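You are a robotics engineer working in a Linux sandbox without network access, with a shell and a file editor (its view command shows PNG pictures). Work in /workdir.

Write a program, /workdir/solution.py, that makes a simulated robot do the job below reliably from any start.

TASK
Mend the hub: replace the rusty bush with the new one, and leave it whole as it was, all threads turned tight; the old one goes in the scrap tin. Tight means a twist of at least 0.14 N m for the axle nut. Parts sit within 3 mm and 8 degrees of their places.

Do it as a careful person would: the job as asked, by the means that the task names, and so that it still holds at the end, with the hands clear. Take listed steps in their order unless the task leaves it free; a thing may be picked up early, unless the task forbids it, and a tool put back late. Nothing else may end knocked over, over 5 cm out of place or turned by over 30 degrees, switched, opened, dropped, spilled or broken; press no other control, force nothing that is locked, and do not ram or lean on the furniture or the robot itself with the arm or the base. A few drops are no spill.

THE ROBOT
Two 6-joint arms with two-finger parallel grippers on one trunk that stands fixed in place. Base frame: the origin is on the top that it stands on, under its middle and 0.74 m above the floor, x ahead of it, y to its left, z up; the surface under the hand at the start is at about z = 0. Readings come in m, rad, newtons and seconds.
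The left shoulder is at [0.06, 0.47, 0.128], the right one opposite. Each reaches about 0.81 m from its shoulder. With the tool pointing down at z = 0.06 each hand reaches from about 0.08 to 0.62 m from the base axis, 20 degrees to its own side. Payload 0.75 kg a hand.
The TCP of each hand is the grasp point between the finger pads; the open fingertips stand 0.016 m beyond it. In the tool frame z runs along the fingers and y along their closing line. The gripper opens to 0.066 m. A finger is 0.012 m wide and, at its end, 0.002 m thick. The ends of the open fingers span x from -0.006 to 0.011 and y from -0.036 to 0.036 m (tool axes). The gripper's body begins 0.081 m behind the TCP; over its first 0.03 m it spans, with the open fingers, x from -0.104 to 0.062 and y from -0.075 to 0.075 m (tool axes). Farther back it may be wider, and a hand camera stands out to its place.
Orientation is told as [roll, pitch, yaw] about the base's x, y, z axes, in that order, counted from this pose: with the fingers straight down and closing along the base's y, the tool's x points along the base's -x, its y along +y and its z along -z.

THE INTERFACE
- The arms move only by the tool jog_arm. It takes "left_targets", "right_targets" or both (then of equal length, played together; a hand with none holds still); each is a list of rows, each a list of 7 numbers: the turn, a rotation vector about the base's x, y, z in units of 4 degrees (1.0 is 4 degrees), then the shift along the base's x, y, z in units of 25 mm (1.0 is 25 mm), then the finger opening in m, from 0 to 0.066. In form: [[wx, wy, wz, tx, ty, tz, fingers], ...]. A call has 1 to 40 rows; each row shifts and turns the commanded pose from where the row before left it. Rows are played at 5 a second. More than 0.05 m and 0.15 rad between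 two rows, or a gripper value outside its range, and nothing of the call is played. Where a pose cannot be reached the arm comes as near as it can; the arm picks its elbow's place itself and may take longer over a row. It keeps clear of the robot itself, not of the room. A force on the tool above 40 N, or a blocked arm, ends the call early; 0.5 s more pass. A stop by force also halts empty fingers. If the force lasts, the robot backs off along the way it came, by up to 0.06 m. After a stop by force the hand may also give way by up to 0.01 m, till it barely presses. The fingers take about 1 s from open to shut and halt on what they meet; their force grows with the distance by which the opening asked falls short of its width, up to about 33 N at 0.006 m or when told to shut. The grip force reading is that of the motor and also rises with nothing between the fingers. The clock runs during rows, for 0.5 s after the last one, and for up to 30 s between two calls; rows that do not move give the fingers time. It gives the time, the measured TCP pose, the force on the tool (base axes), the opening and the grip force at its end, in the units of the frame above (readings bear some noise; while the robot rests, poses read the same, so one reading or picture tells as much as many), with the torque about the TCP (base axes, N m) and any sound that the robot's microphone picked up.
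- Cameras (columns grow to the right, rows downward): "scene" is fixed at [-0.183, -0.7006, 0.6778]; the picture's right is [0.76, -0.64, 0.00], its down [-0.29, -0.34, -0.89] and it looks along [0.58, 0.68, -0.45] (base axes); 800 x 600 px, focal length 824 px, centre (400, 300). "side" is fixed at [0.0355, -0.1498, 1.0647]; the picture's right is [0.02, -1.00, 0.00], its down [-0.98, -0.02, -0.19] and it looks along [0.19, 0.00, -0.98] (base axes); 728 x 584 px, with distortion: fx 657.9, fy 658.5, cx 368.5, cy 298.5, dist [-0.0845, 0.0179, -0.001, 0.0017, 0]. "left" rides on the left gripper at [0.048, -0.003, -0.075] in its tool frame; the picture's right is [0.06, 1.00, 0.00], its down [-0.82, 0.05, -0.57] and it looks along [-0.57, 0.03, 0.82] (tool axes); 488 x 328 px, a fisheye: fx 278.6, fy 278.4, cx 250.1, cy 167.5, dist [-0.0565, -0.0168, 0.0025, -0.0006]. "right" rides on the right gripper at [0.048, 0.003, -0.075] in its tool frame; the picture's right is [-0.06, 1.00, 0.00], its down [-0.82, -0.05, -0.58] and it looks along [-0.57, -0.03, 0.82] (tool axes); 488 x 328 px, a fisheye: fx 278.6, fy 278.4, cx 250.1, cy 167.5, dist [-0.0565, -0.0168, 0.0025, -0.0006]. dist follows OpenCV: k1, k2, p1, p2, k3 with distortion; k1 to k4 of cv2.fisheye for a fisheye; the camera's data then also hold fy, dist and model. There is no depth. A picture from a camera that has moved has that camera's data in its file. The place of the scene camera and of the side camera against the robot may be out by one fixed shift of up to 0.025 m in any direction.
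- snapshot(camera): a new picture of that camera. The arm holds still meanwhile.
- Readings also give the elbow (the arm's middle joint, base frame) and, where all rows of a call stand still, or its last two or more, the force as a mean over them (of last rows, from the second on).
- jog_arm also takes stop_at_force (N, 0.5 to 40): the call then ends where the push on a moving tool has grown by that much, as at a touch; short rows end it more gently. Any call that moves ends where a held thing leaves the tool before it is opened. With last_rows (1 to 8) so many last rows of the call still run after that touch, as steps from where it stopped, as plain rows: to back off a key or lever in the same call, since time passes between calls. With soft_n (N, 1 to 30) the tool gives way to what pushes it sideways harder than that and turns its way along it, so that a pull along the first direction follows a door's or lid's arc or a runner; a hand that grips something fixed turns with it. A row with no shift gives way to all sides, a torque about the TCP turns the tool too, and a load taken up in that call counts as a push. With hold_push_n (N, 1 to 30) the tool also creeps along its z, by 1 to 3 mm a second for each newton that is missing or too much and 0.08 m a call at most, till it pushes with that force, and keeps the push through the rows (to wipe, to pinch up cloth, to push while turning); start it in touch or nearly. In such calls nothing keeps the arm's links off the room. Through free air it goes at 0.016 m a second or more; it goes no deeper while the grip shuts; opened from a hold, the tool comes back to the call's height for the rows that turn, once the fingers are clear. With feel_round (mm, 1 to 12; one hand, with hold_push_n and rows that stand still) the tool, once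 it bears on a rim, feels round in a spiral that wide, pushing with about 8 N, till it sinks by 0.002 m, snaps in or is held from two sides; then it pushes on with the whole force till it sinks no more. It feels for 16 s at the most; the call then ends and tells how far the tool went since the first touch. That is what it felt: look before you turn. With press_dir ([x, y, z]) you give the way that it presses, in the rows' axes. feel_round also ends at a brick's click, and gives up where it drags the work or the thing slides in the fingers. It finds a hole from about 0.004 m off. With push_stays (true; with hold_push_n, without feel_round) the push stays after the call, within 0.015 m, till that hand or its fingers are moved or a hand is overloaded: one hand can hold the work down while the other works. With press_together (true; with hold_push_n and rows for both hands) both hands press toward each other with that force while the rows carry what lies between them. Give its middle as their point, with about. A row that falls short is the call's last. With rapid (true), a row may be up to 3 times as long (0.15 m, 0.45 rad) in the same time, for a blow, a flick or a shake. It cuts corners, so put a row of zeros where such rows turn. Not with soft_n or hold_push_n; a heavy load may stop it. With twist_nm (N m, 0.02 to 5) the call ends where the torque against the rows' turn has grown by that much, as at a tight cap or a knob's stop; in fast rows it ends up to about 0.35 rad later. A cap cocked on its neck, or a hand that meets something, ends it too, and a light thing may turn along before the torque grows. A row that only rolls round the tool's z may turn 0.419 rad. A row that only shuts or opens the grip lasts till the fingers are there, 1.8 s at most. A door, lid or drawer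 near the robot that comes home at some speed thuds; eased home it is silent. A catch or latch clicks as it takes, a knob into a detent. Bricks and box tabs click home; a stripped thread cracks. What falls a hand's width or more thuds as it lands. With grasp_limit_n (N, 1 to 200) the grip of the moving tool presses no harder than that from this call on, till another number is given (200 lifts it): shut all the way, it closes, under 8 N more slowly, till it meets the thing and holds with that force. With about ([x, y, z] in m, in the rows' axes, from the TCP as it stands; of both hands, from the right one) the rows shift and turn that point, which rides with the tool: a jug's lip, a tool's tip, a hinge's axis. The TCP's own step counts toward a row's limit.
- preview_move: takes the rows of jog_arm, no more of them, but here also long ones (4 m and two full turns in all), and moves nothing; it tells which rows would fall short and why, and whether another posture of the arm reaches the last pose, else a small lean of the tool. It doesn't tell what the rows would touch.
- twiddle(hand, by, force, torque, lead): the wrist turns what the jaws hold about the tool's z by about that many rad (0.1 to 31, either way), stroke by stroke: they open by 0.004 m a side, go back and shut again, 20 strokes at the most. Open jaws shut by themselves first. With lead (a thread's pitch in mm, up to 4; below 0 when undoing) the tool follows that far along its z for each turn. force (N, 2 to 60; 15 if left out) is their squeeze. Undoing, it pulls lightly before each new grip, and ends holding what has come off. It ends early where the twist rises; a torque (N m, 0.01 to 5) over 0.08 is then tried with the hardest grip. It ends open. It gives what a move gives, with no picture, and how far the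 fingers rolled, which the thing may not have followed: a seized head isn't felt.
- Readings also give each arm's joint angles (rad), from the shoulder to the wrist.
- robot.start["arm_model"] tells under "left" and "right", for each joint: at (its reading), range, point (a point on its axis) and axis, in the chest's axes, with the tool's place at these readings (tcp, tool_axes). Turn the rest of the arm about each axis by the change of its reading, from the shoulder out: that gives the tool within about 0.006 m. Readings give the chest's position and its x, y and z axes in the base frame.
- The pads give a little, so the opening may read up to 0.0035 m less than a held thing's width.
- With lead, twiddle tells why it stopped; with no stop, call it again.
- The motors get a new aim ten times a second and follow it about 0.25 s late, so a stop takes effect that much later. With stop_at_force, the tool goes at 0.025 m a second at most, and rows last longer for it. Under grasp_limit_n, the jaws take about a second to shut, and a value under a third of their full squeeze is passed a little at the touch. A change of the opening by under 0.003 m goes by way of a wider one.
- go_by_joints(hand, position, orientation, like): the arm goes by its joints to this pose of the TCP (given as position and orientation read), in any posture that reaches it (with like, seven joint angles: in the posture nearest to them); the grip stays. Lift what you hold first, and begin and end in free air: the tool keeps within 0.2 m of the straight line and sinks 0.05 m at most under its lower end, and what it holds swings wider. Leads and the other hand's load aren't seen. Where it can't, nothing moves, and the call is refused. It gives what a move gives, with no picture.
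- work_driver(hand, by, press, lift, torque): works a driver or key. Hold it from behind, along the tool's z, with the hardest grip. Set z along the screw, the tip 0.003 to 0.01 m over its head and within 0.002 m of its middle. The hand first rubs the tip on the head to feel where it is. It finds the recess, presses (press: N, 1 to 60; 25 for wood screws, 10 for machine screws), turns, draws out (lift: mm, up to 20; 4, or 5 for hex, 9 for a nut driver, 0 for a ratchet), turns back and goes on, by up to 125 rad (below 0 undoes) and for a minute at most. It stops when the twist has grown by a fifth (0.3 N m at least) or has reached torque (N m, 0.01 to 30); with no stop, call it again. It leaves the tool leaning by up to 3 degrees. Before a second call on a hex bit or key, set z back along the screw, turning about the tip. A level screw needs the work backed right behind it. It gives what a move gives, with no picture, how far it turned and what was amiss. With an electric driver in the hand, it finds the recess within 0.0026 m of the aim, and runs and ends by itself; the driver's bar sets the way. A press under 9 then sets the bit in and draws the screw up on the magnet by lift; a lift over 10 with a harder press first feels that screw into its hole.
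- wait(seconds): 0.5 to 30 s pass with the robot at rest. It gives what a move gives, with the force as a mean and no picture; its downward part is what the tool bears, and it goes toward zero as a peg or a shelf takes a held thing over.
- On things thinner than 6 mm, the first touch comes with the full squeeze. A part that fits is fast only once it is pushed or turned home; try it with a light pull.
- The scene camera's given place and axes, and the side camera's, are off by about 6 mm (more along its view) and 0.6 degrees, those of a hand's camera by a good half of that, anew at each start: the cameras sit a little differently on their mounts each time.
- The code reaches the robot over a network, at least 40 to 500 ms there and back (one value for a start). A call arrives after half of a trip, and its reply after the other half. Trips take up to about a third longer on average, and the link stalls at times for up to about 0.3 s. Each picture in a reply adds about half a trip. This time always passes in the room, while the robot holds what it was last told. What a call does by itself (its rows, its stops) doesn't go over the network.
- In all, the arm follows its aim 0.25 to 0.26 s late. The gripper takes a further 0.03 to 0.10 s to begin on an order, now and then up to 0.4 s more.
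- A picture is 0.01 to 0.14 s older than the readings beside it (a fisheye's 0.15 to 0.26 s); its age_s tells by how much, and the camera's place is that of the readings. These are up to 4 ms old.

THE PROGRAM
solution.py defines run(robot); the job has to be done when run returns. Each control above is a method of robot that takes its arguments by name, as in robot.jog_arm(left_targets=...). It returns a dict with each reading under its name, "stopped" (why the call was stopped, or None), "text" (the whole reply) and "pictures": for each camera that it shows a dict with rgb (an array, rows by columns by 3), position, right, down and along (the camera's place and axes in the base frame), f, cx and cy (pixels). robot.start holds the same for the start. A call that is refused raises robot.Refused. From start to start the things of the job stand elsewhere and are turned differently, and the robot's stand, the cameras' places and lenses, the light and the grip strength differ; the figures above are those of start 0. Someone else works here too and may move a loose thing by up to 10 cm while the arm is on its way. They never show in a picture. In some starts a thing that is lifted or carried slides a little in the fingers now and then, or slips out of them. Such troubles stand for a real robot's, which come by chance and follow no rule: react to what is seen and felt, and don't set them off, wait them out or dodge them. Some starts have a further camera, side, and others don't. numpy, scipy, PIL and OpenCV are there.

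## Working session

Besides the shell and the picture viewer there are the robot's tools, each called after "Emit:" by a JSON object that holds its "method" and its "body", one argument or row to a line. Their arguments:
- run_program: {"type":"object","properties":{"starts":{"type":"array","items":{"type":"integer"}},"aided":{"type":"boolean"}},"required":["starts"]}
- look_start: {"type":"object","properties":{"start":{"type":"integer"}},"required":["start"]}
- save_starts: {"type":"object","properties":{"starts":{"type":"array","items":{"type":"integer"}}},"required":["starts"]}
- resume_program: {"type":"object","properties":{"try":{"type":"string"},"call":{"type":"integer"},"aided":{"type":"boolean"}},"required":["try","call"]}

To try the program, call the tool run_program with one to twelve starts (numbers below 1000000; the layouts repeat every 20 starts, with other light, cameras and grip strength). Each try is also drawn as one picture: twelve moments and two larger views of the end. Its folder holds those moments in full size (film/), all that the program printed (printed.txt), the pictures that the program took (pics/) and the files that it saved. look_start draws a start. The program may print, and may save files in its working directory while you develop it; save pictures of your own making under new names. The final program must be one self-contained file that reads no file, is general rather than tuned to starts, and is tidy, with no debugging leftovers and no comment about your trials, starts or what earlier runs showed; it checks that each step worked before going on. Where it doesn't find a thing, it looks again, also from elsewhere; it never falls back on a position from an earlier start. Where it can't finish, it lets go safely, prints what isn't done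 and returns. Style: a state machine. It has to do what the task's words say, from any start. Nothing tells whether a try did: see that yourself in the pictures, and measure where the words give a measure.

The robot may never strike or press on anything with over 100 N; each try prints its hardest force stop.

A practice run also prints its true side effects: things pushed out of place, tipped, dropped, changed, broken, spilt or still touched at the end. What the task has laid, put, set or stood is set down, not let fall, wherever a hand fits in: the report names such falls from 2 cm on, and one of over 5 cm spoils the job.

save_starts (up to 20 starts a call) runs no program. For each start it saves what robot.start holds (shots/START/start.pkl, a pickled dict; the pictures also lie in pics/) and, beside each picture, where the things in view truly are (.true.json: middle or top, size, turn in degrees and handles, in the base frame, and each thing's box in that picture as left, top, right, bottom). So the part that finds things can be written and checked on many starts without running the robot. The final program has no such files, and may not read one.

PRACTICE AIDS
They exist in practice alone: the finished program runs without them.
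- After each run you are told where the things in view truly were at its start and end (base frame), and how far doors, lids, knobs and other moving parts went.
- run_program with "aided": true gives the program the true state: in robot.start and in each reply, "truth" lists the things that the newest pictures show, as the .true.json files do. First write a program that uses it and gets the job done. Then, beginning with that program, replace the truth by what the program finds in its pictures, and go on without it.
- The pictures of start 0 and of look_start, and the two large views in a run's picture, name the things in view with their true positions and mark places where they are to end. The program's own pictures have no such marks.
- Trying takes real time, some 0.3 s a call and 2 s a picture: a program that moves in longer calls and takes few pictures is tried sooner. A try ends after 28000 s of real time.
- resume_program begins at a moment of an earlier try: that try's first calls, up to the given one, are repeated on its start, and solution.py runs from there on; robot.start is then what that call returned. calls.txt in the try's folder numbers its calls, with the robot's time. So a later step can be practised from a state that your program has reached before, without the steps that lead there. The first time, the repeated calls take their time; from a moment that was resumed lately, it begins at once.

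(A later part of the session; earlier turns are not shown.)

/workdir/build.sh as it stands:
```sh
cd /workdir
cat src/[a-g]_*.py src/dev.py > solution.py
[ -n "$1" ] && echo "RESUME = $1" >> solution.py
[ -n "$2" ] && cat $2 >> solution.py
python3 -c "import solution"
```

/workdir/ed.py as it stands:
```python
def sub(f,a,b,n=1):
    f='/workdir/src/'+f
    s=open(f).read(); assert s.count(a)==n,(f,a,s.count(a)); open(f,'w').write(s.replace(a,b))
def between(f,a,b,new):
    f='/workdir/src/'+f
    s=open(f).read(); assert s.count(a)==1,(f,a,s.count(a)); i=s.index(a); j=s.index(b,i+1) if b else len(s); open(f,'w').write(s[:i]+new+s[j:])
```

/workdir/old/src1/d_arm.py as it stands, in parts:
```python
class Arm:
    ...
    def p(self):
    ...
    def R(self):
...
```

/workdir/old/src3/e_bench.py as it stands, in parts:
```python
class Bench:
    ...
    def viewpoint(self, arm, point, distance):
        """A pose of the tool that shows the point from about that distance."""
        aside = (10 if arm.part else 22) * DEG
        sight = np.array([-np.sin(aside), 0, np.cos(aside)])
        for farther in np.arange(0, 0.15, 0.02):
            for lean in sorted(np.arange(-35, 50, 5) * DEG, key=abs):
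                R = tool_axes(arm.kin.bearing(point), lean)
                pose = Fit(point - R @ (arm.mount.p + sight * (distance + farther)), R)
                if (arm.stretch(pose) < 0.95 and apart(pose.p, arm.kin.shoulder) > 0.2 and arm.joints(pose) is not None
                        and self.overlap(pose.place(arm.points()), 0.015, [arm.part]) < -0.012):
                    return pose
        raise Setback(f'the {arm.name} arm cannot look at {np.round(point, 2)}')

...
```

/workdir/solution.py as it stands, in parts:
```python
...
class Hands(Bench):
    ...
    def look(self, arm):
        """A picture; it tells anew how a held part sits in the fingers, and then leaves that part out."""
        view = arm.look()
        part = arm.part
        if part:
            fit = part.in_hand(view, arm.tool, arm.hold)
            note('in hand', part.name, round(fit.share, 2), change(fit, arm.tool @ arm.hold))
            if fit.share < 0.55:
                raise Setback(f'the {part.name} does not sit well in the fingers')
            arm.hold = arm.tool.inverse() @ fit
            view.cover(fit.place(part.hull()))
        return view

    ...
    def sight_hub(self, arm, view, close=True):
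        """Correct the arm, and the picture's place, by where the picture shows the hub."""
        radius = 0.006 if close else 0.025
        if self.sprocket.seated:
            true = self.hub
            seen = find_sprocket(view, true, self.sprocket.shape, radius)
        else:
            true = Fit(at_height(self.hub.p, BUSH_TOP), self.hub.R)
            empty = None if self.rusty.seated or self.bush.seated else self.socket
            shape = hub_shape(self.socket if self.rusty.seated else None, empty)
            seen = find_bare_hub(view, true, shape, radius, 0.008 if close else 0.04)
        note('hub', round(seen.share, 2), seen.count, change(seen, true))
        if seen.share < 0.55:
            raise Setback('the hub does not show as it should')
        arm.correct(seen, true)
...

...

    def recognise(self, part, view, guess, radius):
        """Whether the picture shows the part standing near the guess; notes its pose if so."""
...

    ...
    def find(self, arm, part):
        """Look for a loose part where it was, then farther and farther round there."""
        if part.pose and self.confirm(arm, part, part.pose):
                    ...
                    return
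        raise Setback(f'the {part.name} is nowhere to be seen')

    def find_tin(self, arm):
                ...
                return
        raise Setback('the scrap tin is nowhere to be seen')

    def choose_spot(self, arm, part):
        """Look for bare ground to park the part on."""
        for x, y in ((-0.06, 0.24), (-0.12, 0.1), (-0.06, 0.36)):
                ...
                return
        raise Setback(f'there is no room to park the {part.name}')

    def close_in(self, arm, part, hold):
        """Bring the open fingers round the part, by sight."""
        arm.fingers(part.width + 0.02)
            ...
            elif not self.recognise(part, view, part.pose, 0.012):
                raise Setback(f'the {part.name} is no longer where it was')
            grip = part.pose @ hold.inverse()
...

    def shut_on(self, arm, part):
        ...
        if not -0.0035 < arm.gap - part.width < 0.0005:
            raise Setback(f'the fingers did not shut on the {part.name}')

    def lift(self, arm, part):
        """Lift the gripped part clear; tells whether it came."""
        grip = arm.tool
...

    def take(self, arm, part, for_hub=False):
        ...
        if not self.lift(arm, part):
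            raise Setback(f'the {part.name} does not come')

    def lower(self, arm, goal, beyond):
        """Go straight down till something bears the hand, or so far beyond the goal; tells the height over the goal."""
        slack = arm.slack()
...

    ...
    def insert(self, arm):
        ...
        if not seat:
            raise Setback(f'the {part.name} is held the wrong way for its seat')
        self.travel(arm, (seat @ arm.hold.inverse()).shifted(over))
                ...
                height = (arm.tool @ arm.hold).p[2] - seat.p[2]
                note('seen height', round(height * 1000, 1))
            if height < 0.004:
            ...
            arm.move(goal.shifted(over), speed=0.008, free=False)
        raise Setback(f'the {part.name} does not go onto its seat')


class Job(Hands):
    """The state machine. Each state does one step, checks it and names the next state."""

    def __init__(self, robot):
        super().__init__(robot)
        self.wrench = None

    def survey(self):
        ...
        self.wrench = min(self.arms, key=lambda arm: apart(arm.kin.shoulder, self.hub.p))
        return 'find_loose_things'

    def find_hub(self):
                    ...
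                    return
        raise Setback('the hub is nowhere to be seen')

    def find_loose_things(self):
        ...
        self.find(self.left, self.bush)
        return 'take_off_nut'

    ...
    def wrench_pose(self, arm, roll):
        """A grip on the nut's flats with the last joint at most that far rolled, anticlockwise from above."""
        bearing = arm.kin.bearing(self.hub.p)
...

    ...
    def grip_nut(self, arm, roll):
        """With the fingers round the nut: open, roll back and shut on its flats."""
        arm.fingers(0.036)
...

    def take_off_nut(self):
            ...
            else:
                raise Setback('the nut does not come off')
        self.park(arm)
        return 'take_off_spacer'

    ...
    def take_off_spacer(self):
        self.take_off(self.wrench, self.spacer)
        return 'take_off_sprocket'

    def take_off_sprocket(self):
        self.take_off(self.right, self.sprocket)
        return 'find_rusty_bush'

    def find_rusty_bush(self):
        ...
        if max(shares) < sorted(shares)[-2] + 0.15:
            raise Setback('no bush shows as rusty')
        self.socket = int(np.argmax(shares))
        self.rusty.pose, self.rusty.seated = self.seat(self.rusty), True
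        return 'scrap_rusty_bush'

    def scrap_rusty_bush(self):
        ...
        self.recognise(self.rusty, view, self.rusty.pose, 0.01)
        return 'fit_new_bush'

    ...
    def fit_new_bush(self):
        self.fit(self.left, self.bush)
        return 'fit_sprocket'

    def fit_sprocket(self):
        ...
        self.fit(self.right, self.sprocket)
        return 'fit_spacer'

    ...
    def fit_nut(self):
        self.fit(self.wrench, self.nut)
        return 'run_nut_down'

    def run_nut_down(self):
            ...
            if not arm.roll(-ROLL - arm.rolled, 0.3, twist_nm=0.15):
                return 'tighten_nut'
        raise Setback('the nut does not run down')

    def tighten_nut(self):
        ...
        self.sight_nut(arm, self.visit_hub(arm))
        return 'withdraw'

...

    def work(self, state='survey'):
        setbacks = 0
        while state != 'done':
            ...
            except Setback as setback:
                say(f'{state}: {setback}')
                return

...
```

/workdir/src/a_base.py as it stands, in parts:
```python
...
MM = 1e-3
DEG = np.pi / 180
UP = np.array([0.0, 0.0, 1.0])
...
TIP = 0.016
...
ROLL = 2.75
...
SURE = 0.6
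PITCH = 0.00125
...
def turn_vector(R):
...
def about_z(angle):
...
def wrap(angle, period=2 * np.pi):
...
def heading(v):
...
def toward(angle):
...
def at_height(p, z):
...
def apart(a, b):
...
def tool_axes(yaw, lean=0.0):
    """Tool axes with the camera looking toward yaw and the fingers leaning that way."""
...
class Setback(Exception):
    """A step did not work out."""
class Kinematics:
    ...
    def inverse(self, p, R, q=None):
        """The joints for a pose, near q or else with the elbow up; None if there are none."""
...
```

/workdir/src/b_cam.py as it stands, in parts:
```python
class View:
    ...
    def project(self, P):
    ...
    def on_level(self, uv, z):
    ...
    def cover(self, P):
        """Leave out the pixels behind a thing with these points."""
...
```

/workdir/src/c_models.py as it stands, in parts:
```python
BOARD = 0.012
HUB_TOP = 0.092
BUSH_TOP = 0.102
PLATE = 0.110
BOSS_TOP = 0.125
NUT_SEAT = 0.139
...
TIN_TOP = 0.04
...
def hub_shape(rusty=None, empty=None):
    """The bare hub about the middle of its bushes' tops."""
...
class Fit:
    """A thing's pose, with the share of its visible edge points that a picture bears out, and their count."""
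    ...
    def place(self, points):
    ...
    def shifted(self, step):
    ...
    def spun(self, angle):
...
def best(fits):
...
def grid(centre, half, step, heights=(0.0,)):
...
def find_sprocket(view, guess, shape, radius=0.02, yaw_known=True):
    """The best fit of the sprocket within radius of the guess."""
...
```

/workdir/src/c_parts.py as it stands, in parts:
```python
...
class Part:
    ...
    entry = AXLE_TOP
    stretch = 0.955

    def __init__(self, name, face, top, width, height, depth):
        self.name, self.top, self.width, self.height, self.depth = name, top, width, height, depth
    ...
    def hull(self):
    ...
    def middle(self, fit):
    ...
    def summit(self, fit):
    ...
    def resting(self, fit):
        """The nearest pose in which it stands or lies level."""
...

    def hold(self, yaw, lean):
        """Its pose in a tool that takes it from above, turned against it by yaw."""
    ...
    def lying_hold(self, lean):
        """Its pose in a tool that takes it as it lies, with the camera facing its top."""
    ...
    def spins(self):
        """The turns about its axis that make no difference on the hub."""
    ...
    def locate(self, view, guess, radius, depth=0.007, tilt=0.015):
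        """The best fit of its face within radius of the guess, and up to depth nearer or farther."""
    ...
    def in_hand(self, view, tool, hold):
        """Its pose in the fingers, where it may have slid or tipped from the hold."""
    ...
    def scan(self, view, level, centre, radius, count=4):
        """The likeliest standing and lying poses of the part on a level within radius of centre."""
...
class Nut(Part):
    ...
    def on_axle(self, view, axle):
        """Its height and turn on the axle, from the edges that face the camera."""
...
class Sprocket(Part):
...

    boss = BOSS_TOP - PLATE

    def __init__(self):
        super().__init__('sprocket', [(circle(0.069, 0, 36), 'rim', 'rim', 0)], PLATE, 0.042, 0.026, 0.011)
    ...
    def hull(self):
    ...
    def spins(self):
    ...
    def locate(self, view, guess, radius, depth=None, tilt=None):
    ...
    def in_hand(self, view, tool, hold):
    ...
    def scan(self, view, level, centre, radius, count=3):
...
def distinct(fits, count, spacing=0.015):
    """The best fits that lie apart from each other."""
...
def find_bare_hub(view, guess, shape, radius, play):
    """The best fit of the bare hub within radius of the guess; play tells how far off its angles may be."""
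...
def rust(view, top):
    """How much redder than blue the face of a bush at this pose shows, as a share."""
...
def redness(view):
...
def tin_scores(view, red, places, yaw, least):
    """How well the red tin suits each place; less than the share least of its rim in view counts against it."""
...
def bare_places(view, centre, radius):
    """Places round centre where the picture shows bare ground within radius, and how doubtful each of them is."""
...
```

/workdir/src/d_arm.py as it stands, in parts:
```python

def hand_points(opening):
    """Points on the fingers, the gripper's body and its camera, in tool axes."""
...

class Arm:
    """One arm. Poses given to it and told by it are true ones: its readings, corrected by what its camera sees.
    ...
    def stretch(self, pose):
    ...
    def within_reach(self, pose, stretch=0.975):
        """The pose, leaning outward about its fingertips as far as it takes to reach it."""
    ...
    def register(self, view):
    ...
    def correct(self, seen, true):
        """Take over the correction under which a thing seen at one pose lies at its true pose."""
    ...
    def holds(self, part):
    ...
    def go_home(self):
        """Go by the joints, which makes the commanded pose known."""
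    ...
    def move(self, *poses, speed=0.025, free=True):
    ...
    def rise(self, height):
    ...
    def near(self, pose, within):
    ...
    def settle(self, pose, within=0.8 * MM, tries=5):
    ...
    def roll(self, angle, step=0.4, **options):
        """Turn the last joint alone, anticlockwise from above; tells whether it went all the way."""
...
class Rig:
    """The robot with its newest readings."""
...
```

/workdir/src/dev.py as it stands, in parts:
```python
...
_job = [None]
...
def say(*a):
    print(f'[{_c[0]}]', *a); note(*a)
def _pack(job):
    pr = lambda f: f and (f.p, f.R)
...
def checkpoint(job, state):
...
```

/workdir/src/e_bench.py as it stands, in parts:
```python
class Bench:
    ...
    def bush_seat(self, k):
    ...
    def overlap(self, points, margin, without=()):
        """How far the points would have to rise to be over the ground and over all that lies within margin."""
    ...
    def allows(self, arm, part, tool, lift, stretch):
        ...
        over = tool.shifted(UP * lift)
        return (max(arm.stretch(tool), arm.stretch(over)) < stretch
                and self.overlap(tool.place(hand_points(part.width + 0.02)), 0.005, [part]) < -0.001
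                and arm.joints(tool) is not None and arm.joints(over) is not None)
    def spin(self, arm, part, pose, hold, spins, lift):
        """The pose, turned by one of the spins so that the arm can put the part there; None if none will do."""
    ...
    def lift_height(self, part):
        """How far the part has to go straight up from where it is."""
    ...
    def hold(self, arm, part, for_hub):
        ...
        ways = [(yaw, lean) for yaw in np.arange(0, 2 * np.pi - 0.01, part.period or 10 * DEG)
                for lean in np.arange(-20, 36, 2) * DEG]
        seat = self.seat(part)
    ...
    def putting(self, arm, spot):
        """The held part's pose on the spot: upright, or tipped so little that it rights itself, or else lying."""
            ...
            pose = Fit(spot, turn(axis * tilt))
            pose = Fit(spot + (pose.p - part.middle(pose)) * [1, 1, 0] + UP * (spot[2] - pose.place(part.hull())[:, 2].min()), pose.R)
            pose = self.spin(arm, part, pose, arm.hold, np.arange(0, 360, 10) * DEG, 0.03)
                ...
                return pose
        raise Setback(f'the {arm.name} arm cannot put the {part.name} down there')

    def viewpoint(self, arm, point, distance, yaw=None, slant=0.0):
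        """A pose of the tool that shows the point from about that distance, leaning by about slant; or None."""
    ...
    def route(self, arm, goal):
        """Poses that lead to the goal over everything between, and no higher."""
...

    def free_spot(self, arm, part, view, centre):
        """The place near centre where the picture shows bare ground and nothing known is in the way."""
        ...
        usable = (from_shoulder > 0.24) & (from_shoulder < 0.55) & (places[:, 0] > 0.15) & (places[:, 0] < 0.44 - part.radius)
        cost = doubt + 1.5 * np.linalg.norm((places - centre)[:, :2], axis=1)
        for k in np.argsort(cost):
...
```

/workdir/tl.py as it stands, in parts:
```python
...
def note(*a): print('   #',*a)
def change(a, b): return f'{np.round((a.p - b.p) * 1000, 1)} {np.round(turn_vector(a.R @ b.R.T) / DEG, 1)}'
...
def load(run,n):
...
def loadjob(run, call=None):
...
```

```bash
cd /workdir; cat > e.py <<'E'
from ed import *
between('d_arm.py','def hand_points(opening):','class Arm:','''BODY = np.array([(x, y, z) for x in np.linspace(-0.11, 0.068, 15) for y in np.linspace(-0.08, 0.08, 13) for z in (-0.076, -0.111)]
                + [(x, y, z) for x, z in ((0.05, -0.068), (0.066, -0.06), (0.08, -0.08)) for y in np.linspace(-0.021, 0.021, 5)])


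def hand_points(opening):
    """Points on the fingers, the gripper's body and its camera, in tool axes."""
    fingers = [(x, side * (opening / 2 + y), TIP - h) for h in np.linspace(0, 0.09, 16) for side in (-1, 1)
               for x in np.linspace(-0.002 - 0.29 * h, 0.009 + 0.21 * h, 6) for y in (0.065 * h, 0.002 + 0.39 * h)]
    return np.vstack([fingers, BODY])


''')
sub('e_bench.py',"        return (max(arm.stretch(tool), arm.stretch(over)) < stretch\n","        return (max(arm.stretch(tool), arm.stretch(over)) < stretch and tool.place(BODY)[:, 2].min() > 0.022\n")
between('e_bench.py',"            pose = Fit(spot + (pose.p - part.middle","        raise Setback(f'the {arm.name} arm cannot put",'''            pose = pose.shifted(at_height(spot - part.middle(pose), spot[2] - pose.place(part.hull())[:, 2].min()))
            pose = self.spin(arm, part, pose, arm.hold, np.arange(0, 360, 10) * DEG, 0.03)
            if pose:
                return pose
''')
E
python3 e.py
cat > src/f_hands.py <<'E'


class Eyes(Bench):
    """Moving about and looking."""

    def __init__(self, robot):
        super().__init__()
        self.rig = Rig(robot)
        self.arms = self.left, self.right = self.rig.left, self.rig.right

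    def nearest_arms(self, point):
        return sorted(self.arms, key=lambda arm: apart(arm.kin.shoulder, point))

    def send_home(self, arm):
        if apart(arm.tool.p, arm.home.p) > 0.06 or arm.tool.p[2] < arm.home.p[2] - 0.06:
            arm.move(*self.route(arm, arm.home))

    def travel(self, arm, goal):
        self.send_home(self.left if arm is self.right else self.right)
        if apart(arm.tool.p, goal.p) < 0.012 and np.linalg.norm(turn_vector(goal.R @ arm.tool.R.T)) < 0.2:
            arm.move(goal, speed=0.015)
        else:
            arm.move(*self.route(arm, goal))

    def look(self, arm):
        """A picture; it tells anew how a held part sits in the fingers, and then leaves that part out."""
        view = arm.look()
        part = arm.part
        if part:
            fit = part.in_hand(view, arm.tool, arm.hold)
            note('in hand', part.name, round(fit.share, 2), change(fit, arm.tool @ arm.hold))
            if fit.share < SURE - 0.1:
                raise Setback(f'the {part.name} does not sit well in the fingers')
            arm.hold = arm.tool.inverse() @ fit
            view.cover(fit.place(part.hull()))
        return view

    def look_at(self, arm, point, distance):
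        pose = self.viewpoint(arm, point, distance)
        if not pose:
            raise Setback(f'the {arm.name} arm cannot look at {np.round(point, 2)}')
        self.travel(arm, pose)
        return self.look(arm)

    def sight_hub(self, arm, view, close=True):
        """Correct the arm, and the picture's place, by where the picture shows the hub."""
        radius = 0.006 if close else 0.025
        if self.sprocket.seated:
            true = self.hub
            seen = find_sprocket(view, true, self.sprocket.shape, radius)
        else:
            true = Fit(at_height(self.hub.p, BUSH_TOP), self.hub.R)
            empty = None if self.rusty.seated or self.bush.seated else self.socket
            shape = hub_shape(self.socket if self.rusty.seated else None, empty)
            seen = find_bare_hub(view, true, shape, radius, 0.008 if close else 0.04)
        note('hub', round(seen.share, 2), seen.count, change(seen, true))
        if seen.share < SURE:
            if close:
                return self.sight_hub(arm, view, False)
            raise Setback('the hub does not show as it should')
        arm.correct(seen, true)
        arm.register(view)
        return view

    def look_at_hub(self, arm):
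        return self.look_at(arm, at_height(self.hub.p, PLATE), 0.17)

    def visit_hub(self, arm):
        return self.sight_hub(arm, self.look_at_hub(arm), close=False)

    def shows_seated(self, part, view):
        """Whether the picture shows the part on its seat."""
        seat = self.seat(part)
        if part is self.nut:
            fit = part.on_axle(view, seat.p)
            note('nut seated', round(fit.share, 2), change(fit, seat))
            return fit.share > 0.45
        fit = part.locate(view, seat, 0.004)
        note('seated', part.name, round(fit.share, 2), change(fit, seat), np.round((view.on_level(view.project(fit.p), seat.p[2]) - seat.p) * 1000, 1))
        if part is self.sprocket:
            return fit.share > SURE and abs(fit.p[2] - seat.p[2]) < 0.008 and abs(wrap(fit.yaw - seat.yaw)) < 6 * DEG
        return fit.share > 0.45 and apart(view.on_level(view.project(fit.p), seat.p[2]), seat.p) < 0.0035

    def recognise(self, part, view, guess, radius):
        """Whether the picture shows the part near the guess; notes its pose if so."""
        fit = part.locate(view, guess, radius)
        note('recognise', part.name, round(fit.share, 2), change(fit, guess))
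        rivals = [other for other in (self.nut, self.spacer, self.bush) if other is not part and part is not self.sprocket]
        if fit.share < SURE or any(other.locate(view, fit, 0.002).share > fit.share + 0.05 for other in rivals):
            return False
        part.pose = part.resting(fit)
        return True

    def confirm(self, part, guess):
        """Whether a close look at the guess shows the part. A lying one is looked at from an end."""
        for arm in self.nearest_arms(guess.p):
            ends = part.ends(guess) if guess.lies else [guess]
            for end in sorted(ends, key=lambda end: end.R[:, 2] @ toward(arm.kin.bearing(end.p))):
                way = (heading(-end.R[:, 2]), 20 * DEG) if end.lies else ()
                pose = self.viewpoint(arm, end.p, 0.13 + part.radius, *way)
                if pose:
                    self.travel(arm, pose)
                    return self.recognise(part, self.look(arm), end, 0.015)
        return False

    def sweep(self, centre, distance, arms=None):
        """Pictures of the bench with the points that they aim at: at centre, then farther and farther round it."""
        points = [np.array([x, y, BOARD / 2]) for x in (0.18, 0.36) for y in np.arange(-0.42, 0.43, 0.14)]
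        points.sort(key=lambda p: apart(p, centre) + 0.2 * (p[1] * centre[1] < 0))
        for point in [at_height(centre, BOARD / 2)] + points:
            arm = (arms or self.nearest_arms(point))[0]
            pose = self.viewpoint(arm, point, distance)
            if pose:
                self.travel(arm, pose)
                yield point, self.look(arm)

    def pick_out(self, part, view, level, centre, radius):
        """Whether one of the likely things in the picture turns out to be the part."""
        standing, lying = part.scan(view, level, centre, radius)
        note('scan', np.round(centre, 2), [(np.round(f.p, 3), round(float(f.share), 2)) for f in standing + lying])
        likely = [fit for fit in standing if fit.share > SURE - 0.05] + [fit for fit in lying if fit.share > 0.3]
        likely = [fit for fit in likely if self.overlap(part.middle(fit)[None] + UP * 0.004, 0, [part]) < 0]
        return any(self.confirm(part, fit) for fit in distinct(likely, 3, 0.025))

    def find_on_hub(self, part):
        """Whether a lost part turns up on its seat or elsewhere on the hub."""
        view = self.look_at_hub(self.nearest_arms(self.hub.p)[0])
        if self.shows_seated(part, view):
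            part.pose, part.seated = self.seat(part), True
            return True
        return self.pick_out(part, view, PLATE if self.sprocket.seated else HUB_TOP, self.hub.p, 0.07)

    def find(self, part):
        """Look for a loose part where it was, then farther and farther round there."""
        last, part.pose = part.pose, None
        if last and self.confirm(part, last):
            return
        centre = last.p if last else self.hub.p + [-0.1, 0.16, 0]
        if apart(centre, self.hub.p) < 0.1 and self.find_on_hub(part):
            return
        if not any(self.pick_out(part, view, BOARD / 2, point, 0.17) for point, view in self.sweep(centre, 0.25)):
            part.pose = last
            raise Setback(f'the {part.name} is nowhere to be seen')

    def find_tin(self, arm):
        for point, view in self.sweep(self.tin.p if self.tin else self.hub.p + [-0.03, 0.2, 0], 0.27, [arm]):
            tin = find_tin(view)
            if tin and apart(tin.p, point) > 0.015:
                tin = find_tin(self.look_at(arm, tin.p, 0.27))
            if tin:
                self.tin = tin
                note('tin', tin.p, round(tin.yaw / DEG))
                return
        raise Setback('the scrap tin is nowhere to be seen')

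    def choose_spot(self, arm, part):
        """Look for bare ground to park the part on."""
        for x, y in ((-0.06, 0.24), (-0.12, 0.1), (-0.06, 0.36), (-0.15, -0.05)):
            centre = at_height(self.hub.p + [x, y * arm.side, 0], BOARD / 2)
            part.spot = self.free_spot(arm, part, self.look_at(arm, centre, 0.34), centre)
            note('spot', part.name, part.spot)
            if part.spot is not None:
                return
        raise Setback(f'there is no room to park the {part.name}')


class Hands(Eyes):
    """Taking and putting."""

    def close_in(self, arm, part, hold):
        """Bring the open fingers round the part, by sight."""
        arm.fingers(part.width + 0.02)
        grip = part.pose @ hold.inverse()
        over = UP * (part.summit(part.pose) + 0.008 - grip.place(UP * TIP)[2])
        self.travel(arm, grip.shifted(over))
        for _ in range(4):
            view = arm.look()
            if part.seated:
                self.sight_hub(arm, view)
            elif not self.recognise(part, view, part.pose, 0.012):
                raise Setback(f'the {part.name} is no longer where it was')
            grip = part.turned_like(part.pose, grip @ hold) @ hold.inverse()
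            if arm.near(grip.shifted(over), 3 * MM):
                break
            arm.move(grip.shifted(over), speed=0.015)
        arm.move(grip, speed=0.006)
        arm.settle(grip, 1 * MM, 3)

    def shut_on(self, arm, part):
        arm.fingers(0)
        if not -0.0035 < arm.gap - part.width < (0.0035 if part.pose.lies else 0.001):
            raise Setback(f'the fingers did not shut on the {part.name}')

    def lift(self, arm, part):
        """Lift the gripped part clear; tells whether it came."""
        grip = arm.tool
        arm.part, arm.hold = part, grip.inverse() @ part.pose
        arm.hold.p[1] = 0
        for height in (0.008, self.lift_height(part)):
            arm.move(grip.shifted(UP * height), speed=0.006, free=False)
            if arm.tool.p[2] < grip.p[2] + height - 0.006:
                arm.move(grip, speed=0.006, free=False)
                arm.part = None
                return False
        part.seated = False
        self.look(arm)
        return True

    def grab(self, arm, part, hold):
        self.close_in(arm, part, hold)
        self.shut_on(arm, part)
        if not self.lift(arm, part):
            raise Setback(f'the {part.name} does not come')

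    def stand_up(self, part):
        """Take a lying part with the hand leaning one way, and put it down with the hand leaning the other way."""
        for arm in self.nearest_arms(part.pose.p):
            hold = self.lying_hold(arm, part)
            if hold:
                self.choose_spot(arm, part)
                self.grab(arm, part, hold)
                return self.park(arm)
        raise Setback(f'no arm can take the lying {part.name}')

    def take(self, part, arms, for_hub=False):
        """Take the part with the first of these arms that can, and tell which."""
        for _ in range(3):
            if part.pose.lies:
                self.stand_up(part)
        for arm in arms or self.nearest_arms(part.pose.p):
            hold = not part.pose.lies and self.hold(arm, part, for_hub)
            if hold:
                if part.seated:
                    self.visit_hub(arm)
                elif part.pose.p[2] < HUB_TOP:
                    part.spot = part.pose.p - UP * part.height
                self.grab(arm, part, hold)
                return arm
        raise Setback(f'no arm can take the {part.name}')

    def lower(self, arm, goal, beyond):
        """Go straight down till something bears the hand, or so far beyond the goal; tells the height over the goal."""
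        slack = arm.slack()
        for height in np.arange(arm.tool.p[2] - goal.p[2], -beyond - 2 * slack, -0.6 * slack)[1:]:
            arm.move(goal.shifted(UP * height), speed=0.005, free=False)
            if arm.tool.p[2] - goal.p[2] - height > slack:
                break
        arm.move(arm.tool.shifted(UP * 0.001), free=False)
        note('lowered', change(arm.tool, goal))
        return arm.tool.p[2] - goal.p[2]

    def let_go(self, arm):
        part = arm.part
        part.pose = part.resting(arm.tool @ arm.hold)
        arm.part = None
        arm.fingers(part.width + 0.016)
        arm.rise(part.summit(part.pose) + 0.012 - arm.tool.place(UP * TIP)[2])

    def hover(self, arm, spot, height):
        """Bring the held part so high over the spot, and look."""
        self.travel(arm, (self.putting(arm, spot) @ arm.hold.inverse()).shifted(UP * height))
        return self.look(arm)

    def set_down(self, arm, spot):
        self.hover(arm, spot, 0.022)
        if abs(self.lower(arm, self.putting(arm, spot) @ arm.hold.inverse(), 0.02)) > 0.019:
            raise Setback(f'the {arm.part.name} found no footing')
        self.let_go(arm)

    def park(self, arm):
        part = arm.part
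        self.set_down(arm, part.spot)
        if not self.recognise(part, arm.look(), part.pose, 0.012):
            self.find(part)

    def line_up(self, arm, pose, over):
        """Bring the held part over this pose on the hub, by sight; tells the tool's pose that puts it there."""
        for _ in range(4):
            view = self.look(arm)
            if arm.part is not self.sprocket:
                self.sight_hub(arm, view)
            goal = pose @ arm.hold.inverse()
            if arm.near(goal.shifted(over), 1.5 * MM):
                break
            arm.settle(goal.shifted(over), tries=2)
        arm.settle(goal.shifted(over))
        return goal

    def insert(self, arm):
        """Put the held part on its seat and let go. Where it stands up on an edge, try a little aside or turned."""
        part = arm.part
        over = UP * part.rise(self.seat(part))
        seat = aim = self.spin(arm, part, self.seat(part), arm.hold, part.spins(), over[2])
        if not seat:
            raise Setback(f'the {part.name} is held the wrong way for its seat')
        self.travel(arm, (seat @ arm.hold.inverse()).shifted(over))
        for attempt, way in enumerate((0, 3, 1, 4, 2, 5, 0)):
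            goal = self.line_up(arm, aim, over)
            height = self.lower(arm, goal, 0.004)
            if height < 0.007 and part is not self.sprocket:
                self.sight_hub(arm, self.look(arm))
                height = (arm.tool @ arm.hold).p[2] - seat.p[2]
                note('seen height', round(height * 1000, 1))
            if height < 0.005:
                self.let_go(arm)
                part.pose, part.seated = seat, True
                return
            arm.move(goal.shifted(over), speed=0.008, free=False)
            if part is self.sprocket and height < 0.03:
                aim = Fit(aim.p, seat.R).spun((-1) ** attempt * (attempt // 2 + 1) * 3 * DEG)
            else:
                aim = seat.shifted(0.003 * toward(way * np.pi / 3))
        raise Setback(f'the {part.name} does not go onto its seat')
E
cat > src/g_job.py <<'E'


class Job(Hands):
    """The state machine. Each state does one step, checks it and names the next state.

    After a setback the hands are freed and the same state begins anew, from what is then found on the bench.
    """

    def __init__(self, robot):
        super().__init__(robot)
        self.wrench = None

    def survey(self):
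        for arm in self.arms:
            arm.go_home()
        self.find_hub()
        for arm in (self.right, self.left):
            self.visit_hub(arm)
        self.wrench = self.nearest_arms(self.hub.p)[0]
        return 'find_loose_things'

    def find_hub(self):
        for y in (0, 0.15, -0.15):
            point = np.array([0.34, y, PLATE])
            fits, _ = self.sprocket.scan(self.look_at(self.right, point, 0.25), PLATE - self.sprocket.height, point, 0.16)
            if best(fits).share > SURE - 0.1:
                fit = self.sprocket.locate(self.look_at(self.right, best(fits).p, 0.19), best(fits), 0.02)
                note('hub', best(fits).share, fit.share, fit.p)
                if fit.share > SURE:
                    self.hub = Fit(at_height(fit.p, PLATE), about_z(fit.yaw))
                    self.right.correct(fit, self.hub)
                    for part in (self.nut, self.spacer, self.sprocket):
                        part.pose, part.seated = self.seat(part), True
                    return
        raise Setback('the hub is nowhere to be seen')

    def find_loose_things(self):
        self.find_tin(self.left)
        self.find(self.bush)
        return 'take_off_nut'

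    def sight_nut(self, view):
        """Note how high the nut sits on the axle and how it is turned, if the picture shows that well."""
        fit = self.nut.on_axle(view, self.hub.p)
        note('nut', round(fit.share, 2), np.round((fit.p - at_height(self.hub.p, 0.15)) * 1000, 1), round(fit.yaw / DEG))
        if fit.share > 0.45:
            self.nut.pose = Fit(at_height(self.hub.p, fit.p[2]), about_z(fit.yaw))

    def nut_height(self):
        return self.nut.pose.p[2] - self.nut.height - NUT_SEAT

    def wrench_pose(self, arm, roll):
        """A grip on the nut's flats with the last joint at most that far rolled, anticlockwise from above."""
        bearing = arm.kin.bearing(self.hub.p)
        yaw = bearing + roll - np.sign(roll) * self.nut.period / 2
        yaw += wrap(self.nut.pose.yaw - yaw, self.nut.period)
        return arm.within_reach(Fit(self.nut.pose.p + UP * (TIP - self.nut.depth), tool_axes(yaw)), self.nut.stretch)

    def reach_for_nut(self, arm):
        self.sight_nut(self.visit_hub(arm))
        arm.fingers(0.036)
        self.travel(arm, arm.within_reach(self.wrench_pose(arm, 0.5).shifted(UP * 0.016)))
        self.sight_nut(self.sight_hub(arm, arm.look()))
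        arm.move(self.wrench_pose(arm, 0.5), speed=0.006)

    def grip_nut(self, arm, roll):
        """With the fingers round the nut: open, roll back and shut on its flats."""
        arm.fingers(0.036)
        arm.roll(roll - np.sign(roll) * 0.2 - arm.rolled)
        self.sight_nut(self.sight_hub(arm, arm.look()))
        arm.settle(self.wrench_pose(arm, roll), 0.7 * MM, 4)
        note('grip', change(arm.tool, self.wrench_pose(arm, roll)))
        self.shut_on(arm, self.nut)

    def turn_nut(self, arm, angle, step=0.4, **options):
        """Turn the gripped nut anticlockwise from above; tells whether it went all the way."""
        before = arm.rolled
        done = arm.roll(angle, step, **options)
        turned = arm.rolled - before
        height = np.clip(self.nut.pose.p[2] + PITCH * turned / (2 * np.pi), NUT_SEAT + self.nut.height, self.nut.top + 0.001)
        self.nut.pose = Fit(at_height(self.hub.p, height), self.nut.pose.spun(turned).R)
        return done

    def unscrew_nut(self, arm):
        self.reach_for_nut(arm)
        for stroke in range(16):
            self.grip_nut(arm, -ROLL)
            self.turn_nut(arm, ROLL - arm.rolled)
            if self.nut.pose.p[2] > self.nut.top + 0.0002 or stroke > 8:
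                self.grip_nut(arm, 0.5)
                if self.lift(arm, self.nut):
                    return
        raise Setback('the nut does not come off')

    def take_off(self, arm, part):
        """Get the part off the hub and onto the bench."""
        if not part.seated:
            self.find(part)
        if part.pose.p[2] > HUB_TOP:
            self.choose_spot(arm, part)
            if part is self.nut and part.seated:
                self.unscrew_nut(arm)
            else:
                self.take(part, [arm])
            self.park(arm)

    def take_off_nut(self):
        self.take_off(self.wrench, self.nut)
        return 'take_off_spacer'

    def take_off_spacer(self):
        self.take_off(self.wrench, self.spacer)
        return 'take_off_sprocket'

    def take_off_sprocket(self):
        self.take_off(self.right, self.sprocket)
        return 'find_rusty_bush'

    def find_rusty_bush(self):
        view = self.visit_hub(self.left)
        shares = [rust(view, self.bush_seat(k)) for k in range(4)]
        note('rust', np.round(shares, 2))
        if max(shares) < sorted(shares)[-2] + 0.1:
            raise Setback('no bush shows as rusty')
        self.socket = int(np.argmax(shares))
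        self.rusty.pose, self.rusty.seated = self.seat(self.rusty), True
        return 'scrap_rusty_bush'

    def in_tin(self, part):
        x, y, z = np.abs(self.tin.inverse().place(at_height(part.middle(part.pose), TIN_TOP)))
        return x < 0.05 and y < 0.037

    def scrap_rusty_bush(self):
        arm, rusty = self.left, self.rusty
        if not rusty.seated:
            self.find(rusty)
        self.find_tin(arm)
        if not self.in_tin(rusty):
            rusty.spot = at_height(self.tin.p, BOARD)
            arm = self.take(rusty, [arm, self.right])
            for _ in range(4):
                self.find_tin(arm)
                rusty.spot = at_height(self.tin.p, BOARD)
                view = self.hover(arm, rusty.spot, 0.055)
                share = tin_scores(view, redness(view), grid(self.tin.p, 0.008, 0.004), self.tin.yaw, 0.3).max()
                note('tin under', round(share, 2))
                if share > SURE:
                    break
            self.set_down(arm, rusty.spot)
            self.find_tin(arm)
            if not self.in_tin(rusty):
                raise Setback('the rusty bush is not in the tin')
        return 'fit_new_bush'

    def fit(self, part, arms=None):
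        """Get the part from the bench onto its seat."""
        if not part.seated:
            self.find(part)
        if part.seated:
            return
        arm = self.take(part, arms, for_hub=True)
        self.insert(arm)
        view = self.look_at_hub(arm)
        if part is not self.sprocket:
            self.sight_hub(arm, view, close=False)
        if not self.shows_seated(part, view):
            part.seated = False
            raise Setback(f'the {part.name} does not show on its seat')

    def fit_new_bush(self):
        self.fit(self.bush)
        return 'fit_sprocket'

    def fit_sprocket(self):
        if self.sprocket.pose.p[2] < HUB_TOP:
            self.visit_hub(self.right)
        self.fit(self.sprocket, [self.right])
        return 'fit_spacer'

    def fit_spacer(self):
        self.fit(self.spacer)
        return 'fit_nut'

    def fit_nut(self):
        self.fit(self.nut)
        return 'run_nut_down'

    def run_nut_down(self):
        arm = self.wrench
        self.reach_for_nut(arm)
        for _ in range(14):
            self.grip_nut(arm, ROLL)
            if not self.turn_nut(arm, -ROLL - arm.rolled, 0.3, twist_nm=0.12):
                if self.nut_height() < 0.003:
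                    return 'tighten_nut'
                self.grip_nut(arm, -ROLL)
                self.turn_nut(arm, ROLL - arm.rolled)
        raise Setback('the nut does not run down')

    def tighten_nut(self):
        """Turn in small steps till the twist is well over what is asked, or the flats begin to prise the fingers open."""
        arm = self.wrench
        if apart(arm.tool.p, self.hub.p) > 0.01 or arm.tool.p[2] > self.nut.top + 0.012:
            self.reach_for_nut(arm)
        self.grip_nut(arm, 1.5)
        gap, twists = arm.gap, []
        while len(twists) < 40 and arm.gap < gap + 0.0014 and sum(twists[-3:]) < 3 * 0.24:
            self.turn_nut(arm, -0.04)
            twists.append(arm.twist)
        note('twists', np.round(twists, 2))
        arm.fingers(0.036)
        arm.rise(0.025)
        self.sight_nut(self.visit_hub(arm))
        if np.mean(twists[-4:]) < 0.18 or self.nut_height() > 0.003:
            raise Setback('the nut is not tight')
        return 'withdraw'

    def withdraw(self):
        for arm in self.arms:
            self.send_home(arm)
        return 'done'

    def free_hands(self):
        """Put down what a hand still holds, note where a part was lost, and lift the open fingers clear."""
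        for arm in self.arms:
            part = arm.part
            if part and arm.holds(part):
                arm.rise(0.01)
                if self.overlap(part.spot[None], 0, [part]) > 0.02 or part is not self.rusty and self.setbacks > 1:
                    self.choose_spot(arm, part)
                self.set_down(arm, part.spot)
            elif part:
                part.pose, part.seated, arm.part = part.standing(at_height(arm.tool.p, BOARD / 2)), False, None
            if arm.opening < 0.03:
                arm.fingers(arm.gap + 0.016)
            if arm.tool.p[2] < 0.2:
                arm.rise(0.025)

    def work(self):
        state, self.setbacks, troubled = 'survey', 0, False
        while state != 'done' and self.setbacks <= 6:
            try:
                if troubled:
                    self.free_hands()
                troubled = False
                checkpoint(self, state)
                state, self.setbacks = getattr(self, state)(), 0
            except Setback as setback:
                say(f'{state}: {setback}')
                self.setbacks, troubled = self.setbacks + 1, True
        if state != 'done':
            self.give_up(state)

    def give_up(self, state):
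        print(f'The hub is not mended: the step "{state.replace("_", " ")}" and those after it are not done.')
        for step in (self.free_hands, self.withdraw):
            try:
                step()
            except Setback as setback:
                print(setback)


def run(robot):
    Job(robot).work()
E
cat > e.py <<'E'
from ed import *
sub('c_parts.py','''    def hold(self, yaw, lean):''','''    def turned_like(self, fit, other):
        """The fit, turned about its own axis as near to the other pose as leaves the part looking the same."""
        angle = heading(fit.R.T @ other.R[:, 0])
        return Fit(fit.p, fit.R @ about_z(angle - wrap(angle, self.period) if self.period else angle))

    def hold(self, yaw, lean):''')
sub('g_job.py',"        self.wrench = None\n","        self.wrench, self.setbacks = None, 0\n")
sub('g_job.py',"    def work(self):\n        state, self.setbacks, troubled = 'survey', 0, False","    def work(self, state='survey'):\n        troubled = False")
E
python3 e.py; ./build.sh
```

```text
(no output)
```

```bash
cd /workdir; cat > e.py <<'E'
from ed import *
between('c_parts.py','    def turned_like(','    def hold(self, yaw, lean):','')
sub('f_hands.py',"grip = part.turned_like(part.pose, grip @ hold) @ hold.inverse()","grip = part.pose @ hold.inverse()")
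between('f_hands.py',"            if fit.share < SURE - 0.1:\n","        return view\n\n    def look_at(",'''            if fit.share > SURE - 0.1:
                arm.hold = arm.tool.inverse() @ fit
            arm.hold.share = fit.share
            view.cover((arm.tool @ arm.hold).place(part.hull()))
''')
sub('f_hands.py','''            view = self.look(arm)
            if arm.part is not self.sprocket:
''','''            view = self.look(arm)
            if arm.hold.share <= SURE - 0.1:
                raise Setback(f'the {arm.part.name} does not sit well in the fingers')
            if arm.part is not self.sprocket:
''')
between('f_hands.py',"        last, part.pose = part.pose, None\n","    def find_tin(",'''        last = part.pose
        centre = last.p if last else self.hub.p + [-0.1, 0.16, 0]
        if not (last and self.confirm(part, last)
                or apart(centre, self.hub.p) < 0.1 and self.find_on_hub(part)
                or any(self.pick_out(part, view, BOARD / 2, point, 0.17) for point, view in self.sweep(centre, 0.25))):
            raise Setback(f'the {part.name} is nowhere to be seen')
        if part is self.sprocket and not part.seated and abs(wrap(part.pose.yaw - last.yaw)) > np.pi / 2:
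            part.pose = part.pose.spun(np.pi)

''')
sub('f_hands.py','''                if part.seated:
                    self.visit_hub(arm)
                elif part.pose.p[2] < HUB_TOP:
                    part.spot = part.pose.p - UP * part.height
''','''                on_bench = part.pose.p[2] < HUB_TOP
                if part.seated or part is self.sprocket and on_bench:
                    self.visit_hub(arm)
                if on_bench:
                    part.spot = part.pose.p - UP * part.height
''')
sub('g_job.py','''        if self.sprocket.pose.p[2] < HUB_TOP:
            self.visit_hub(self.right)
''','')
sub('g_job.py',"if self.overlap(part.spot[None], 0, [part]) > 0.02 or part is not self.rusty and self.setbacks > 1:","if self.setbacks > 1:")
sub('g_job.py',"part.pose, part.seated, arm.part = part.standing(at_height(arm.tool.p, BOARD / 2)), False, None","part.pose = part.standing(at_height(arm.tool.p, BOARD / 2), (arm.tool @ arm.hold).yaw)\n                part.seated, arm.part = False, None")
sub('g_job.py',"        x, y, z = np.abs(","        x, y, _ = np.abs(")
E
python3 e.py; ./build.sh; cat > t.py <<'E'
from tl import *
job=loadjob('022',222)
for a in job.arms: a.offsets[:]=0; a.shift[:]=0
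lean=lambda h: None if not h else round(np.arccos(-h.R[2,2])/DEG)
for s in (3,5,8,10,14,16,18,19,7,12):
    T=pickle.load(open(f'shots/{s}/T.pkl','rb'))
    job.hub=Fit(at_height(T['rear wheel hub']['centre'],PLATE),about_z(T['rear wheel hub']['yaw']*DEG))
    job.tin=Fit(at_height(T['scrap tin']['centre'],TIN_TOP),about_z(T['scrap tin']['yaw']*DEG))
    for p in job.parts: p.pose=None; p.seated=False
    out=[]; t=time.time()
    for k in range(4):
        job.socket=k; job.rusty.pose=job.seat(job.rusty); job.bush.pose=None
        a=[lean(job.hold(arm,job.rusty,False)) for arm in job.arms]
        job.rusty.pose=None; job.bush.pose=job.bush.standing(np.array(T['bush']['centre'])-UP*.012)
        b=[lean(job.hold(arm,job.bush,True)) for arm in job.arms[:1]]
        out.append((a,b))
    print(s,job.hub.p[:2],out,round(time.time()-t))
E
python3 t.py
```

```text
3 [ 0.325 -0.045] [([24, 0], [24]), ([4, 0], [4]), ([10, 0], [8]), ([22, 0], [22])] 7
5 [ 0.341 -0.02 ] [([18, 0], [18]), ([6, 10], [6]), ([2, 0], [0]), ([16, 0], [16])] 4
8 [ 0.355 -0.09 ] [([None, 0], [None]), ([None, 0], [None]), ([18, 0], [18]), ([None, 0], [30])] 17
10 [0.371 0.008] [([16, 14], [16]), ([6, 20], [4]), ([0, 20], [0]), ([14, 2], [12])] 4
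14 [ 0.316 -0.073] [([28, 0], [28]), ([24, 0], [24]), ([10, 0], [8]), ([None, 0], [None])] 13
16 [ 0.356 -0.073] [([None, 0], [32]), ([18, 0], [18]), ([16, 0], [14]), ([None, 0], [None])] 18
18 [ 0.322 -0.076] [([None, 0], [30]), ([None, 0], [None]), ([10, 0], [10]), ([None, 0], [28])] 19
19 [0.377 0.004] [([18, 14], [18]), ([10, 20], [8]), ([0, 20], [0]), ([16, 2], [14])] 4
7 [0.356 0.051] [([6, 14], [4]), ([0, 28], [0]), ([0, None], [0]), ([0, 10], [0])] 0
12 [0.36 0.05] [([6, 20], [4]), ([0, 28], [0]), ([0, None], [0]), ([0, 10], [0])] 1
```

```bash
cd /workdir; cat > e.py <<'E'
from ed import *
sub('c_parts.py',"    stretch = 0.955\n","    stretch = 0.955\n    lean = 26\n")
sub('c_parts.py',"    boss = BOSS_TOP - PLATE\n","    boss = BOSS_TOP - PLATE\n    lean = 34\n")
sub('e_bench.py',"for lean in np.arange(-20, 36, 2) * DEG]","for lean in np.arange(-20, part.lean + 1, 2) * DEG]")
between('e_bench.py',"    def free_spot(","        cost = doubt",'''    def free_spot(self, arms, part, view, centre):
        """The place near centre that these arms reach, where the picture shows bare ground and nothing known is near."""
        places, doubt = bare_places(view, centre, part.radius * 0.6 + 0.014)
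        usable = (places[:, 0] > 0.15) & (places[:, 0] < 0.44 - part.radius)
        for arm in arms:
            usable &= np.abs(np.linalg.norm((places - arm.kin.shoulder)[:, :2], axis=1) - 0.395) < 0.155
''')
between('f_hands.py',"    def choose_spot(","        raise Setback(f'there is no room",'''    def choose_spot(self, arm, part, for_both=False):
        """Look for bare ground to park the part on, where this arm or both arms reach it."""
        centres = [self.hub.p + [x, y * arm.side, 0] for x, y in ((-0.06, 0.24), (-0.12, 0.1), (-0.06, 0.36))]
        for centre in centres * (not for_both) + [(0.19, 0.0)]:
            centre = at_height(centre, BOARD / 2)
            part.spot = self.free_spot(self.arms if for_both else [arm], part, self.look_at(arm, centre, 0.34), centre)
            note('spot', part.name, part.spot)
            if part.spot is not None:
                return
''')
sub('f_hands.py',"    def send_home(self, arm):","    def other(self, arm):\n        return self.left if arm is self.right else self.right\n\n    def send_home(self, arm):")
sub('f_hands.py',"self.send_home(self.left if arm is self.right else self.right)","self.send_home(self.other(arm))")
sub('f_hands.py','''    def grab(self, arm, part, hold):
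''','''    def grab(self, arm, part, hold):
        if part.seated or part is self.sprocket and part.pose.p[2] < HUB_TOP:
            self.visit_hub(arm)
''')
between('f_hands.py',"    def stand_up(self","    def lower(",'''    def stand_up(self, part):
        """Take a lying part with the hand leaning one way, and put it down with the hand leaning the other way."""
        for arm in self.nearest_arms(part.pose.p):
            hold = self.lying_hold(arm, part)
            if hold:
                self.choose_spot(arm, part)
                self.grab(arm, part, hold)
                return self.park(arm)
        raise Setback(f'no arm can take the lying {part.name}')

    def pass_over(self, arm, part):
        """Have this arm bring the part within reach of the other."""
        hold = self.hold(arm, part, False)
        if not hold:
            raise Setback(f'no arm can take the {part.name}')
        self.choose_spot(arm, part, for_both=True)
        self.grab(arm, part, hold)
        self.park(arm)

    def take(self, part, arms, for_hub=False):
        """Take the part with that of these arms which has to lean least, and tell which."""
        for _ in range(4):
            if part.pose.lies:
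                self.stand_up(part)
                continue
            ways = [(arm, hold) for arm in arms for hold in [self.hold(arm, part, for_hub)] if hold]
            if not ways:
                self.pass_over(self.other(arms[0]), part)
                continue
            arm, hold = max(ways, key=lambda way: round(way[1].tilt, 2))
            if part.pose.p[2] < HUB_TOP:
                part.spot = part.pose.p - UP * part.height
            self.grab(arm, part, hold)
            return arm
        raise Setback(f'the {part.name} does not get into a good place for taking')

''')
sub('g_job.py',"            arm = self.take(rusty, [arm, self.right])\n","            self.take(rusty, [arm])\n")
sub('g_job.py',"    def fit(self, part, arms=None):","    def fit(self, part):")
sub('g_job.py',"arm = self.take(part, arms, for_hub=True)","arms = [self.right] if part is self.sprocket else self.nearest_arms(self.seat(part).p)\n        arm = self.take(part, arms, for_hub=True)")
sub('g_job.py',"self.fit(self.sprocket, [self.right])","self.fit(self.sprocket)")
sub('dev.py',"def _pack(job):","_init = Job.__init__\ndef _dev_init(self, robot):\n    _init(self, robot); _job[0] = self\nJob.__init__ = _dev_init\ndef _pack(job):")
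E
python3 e.py; ./build.sh
```

```text
(no output)
```

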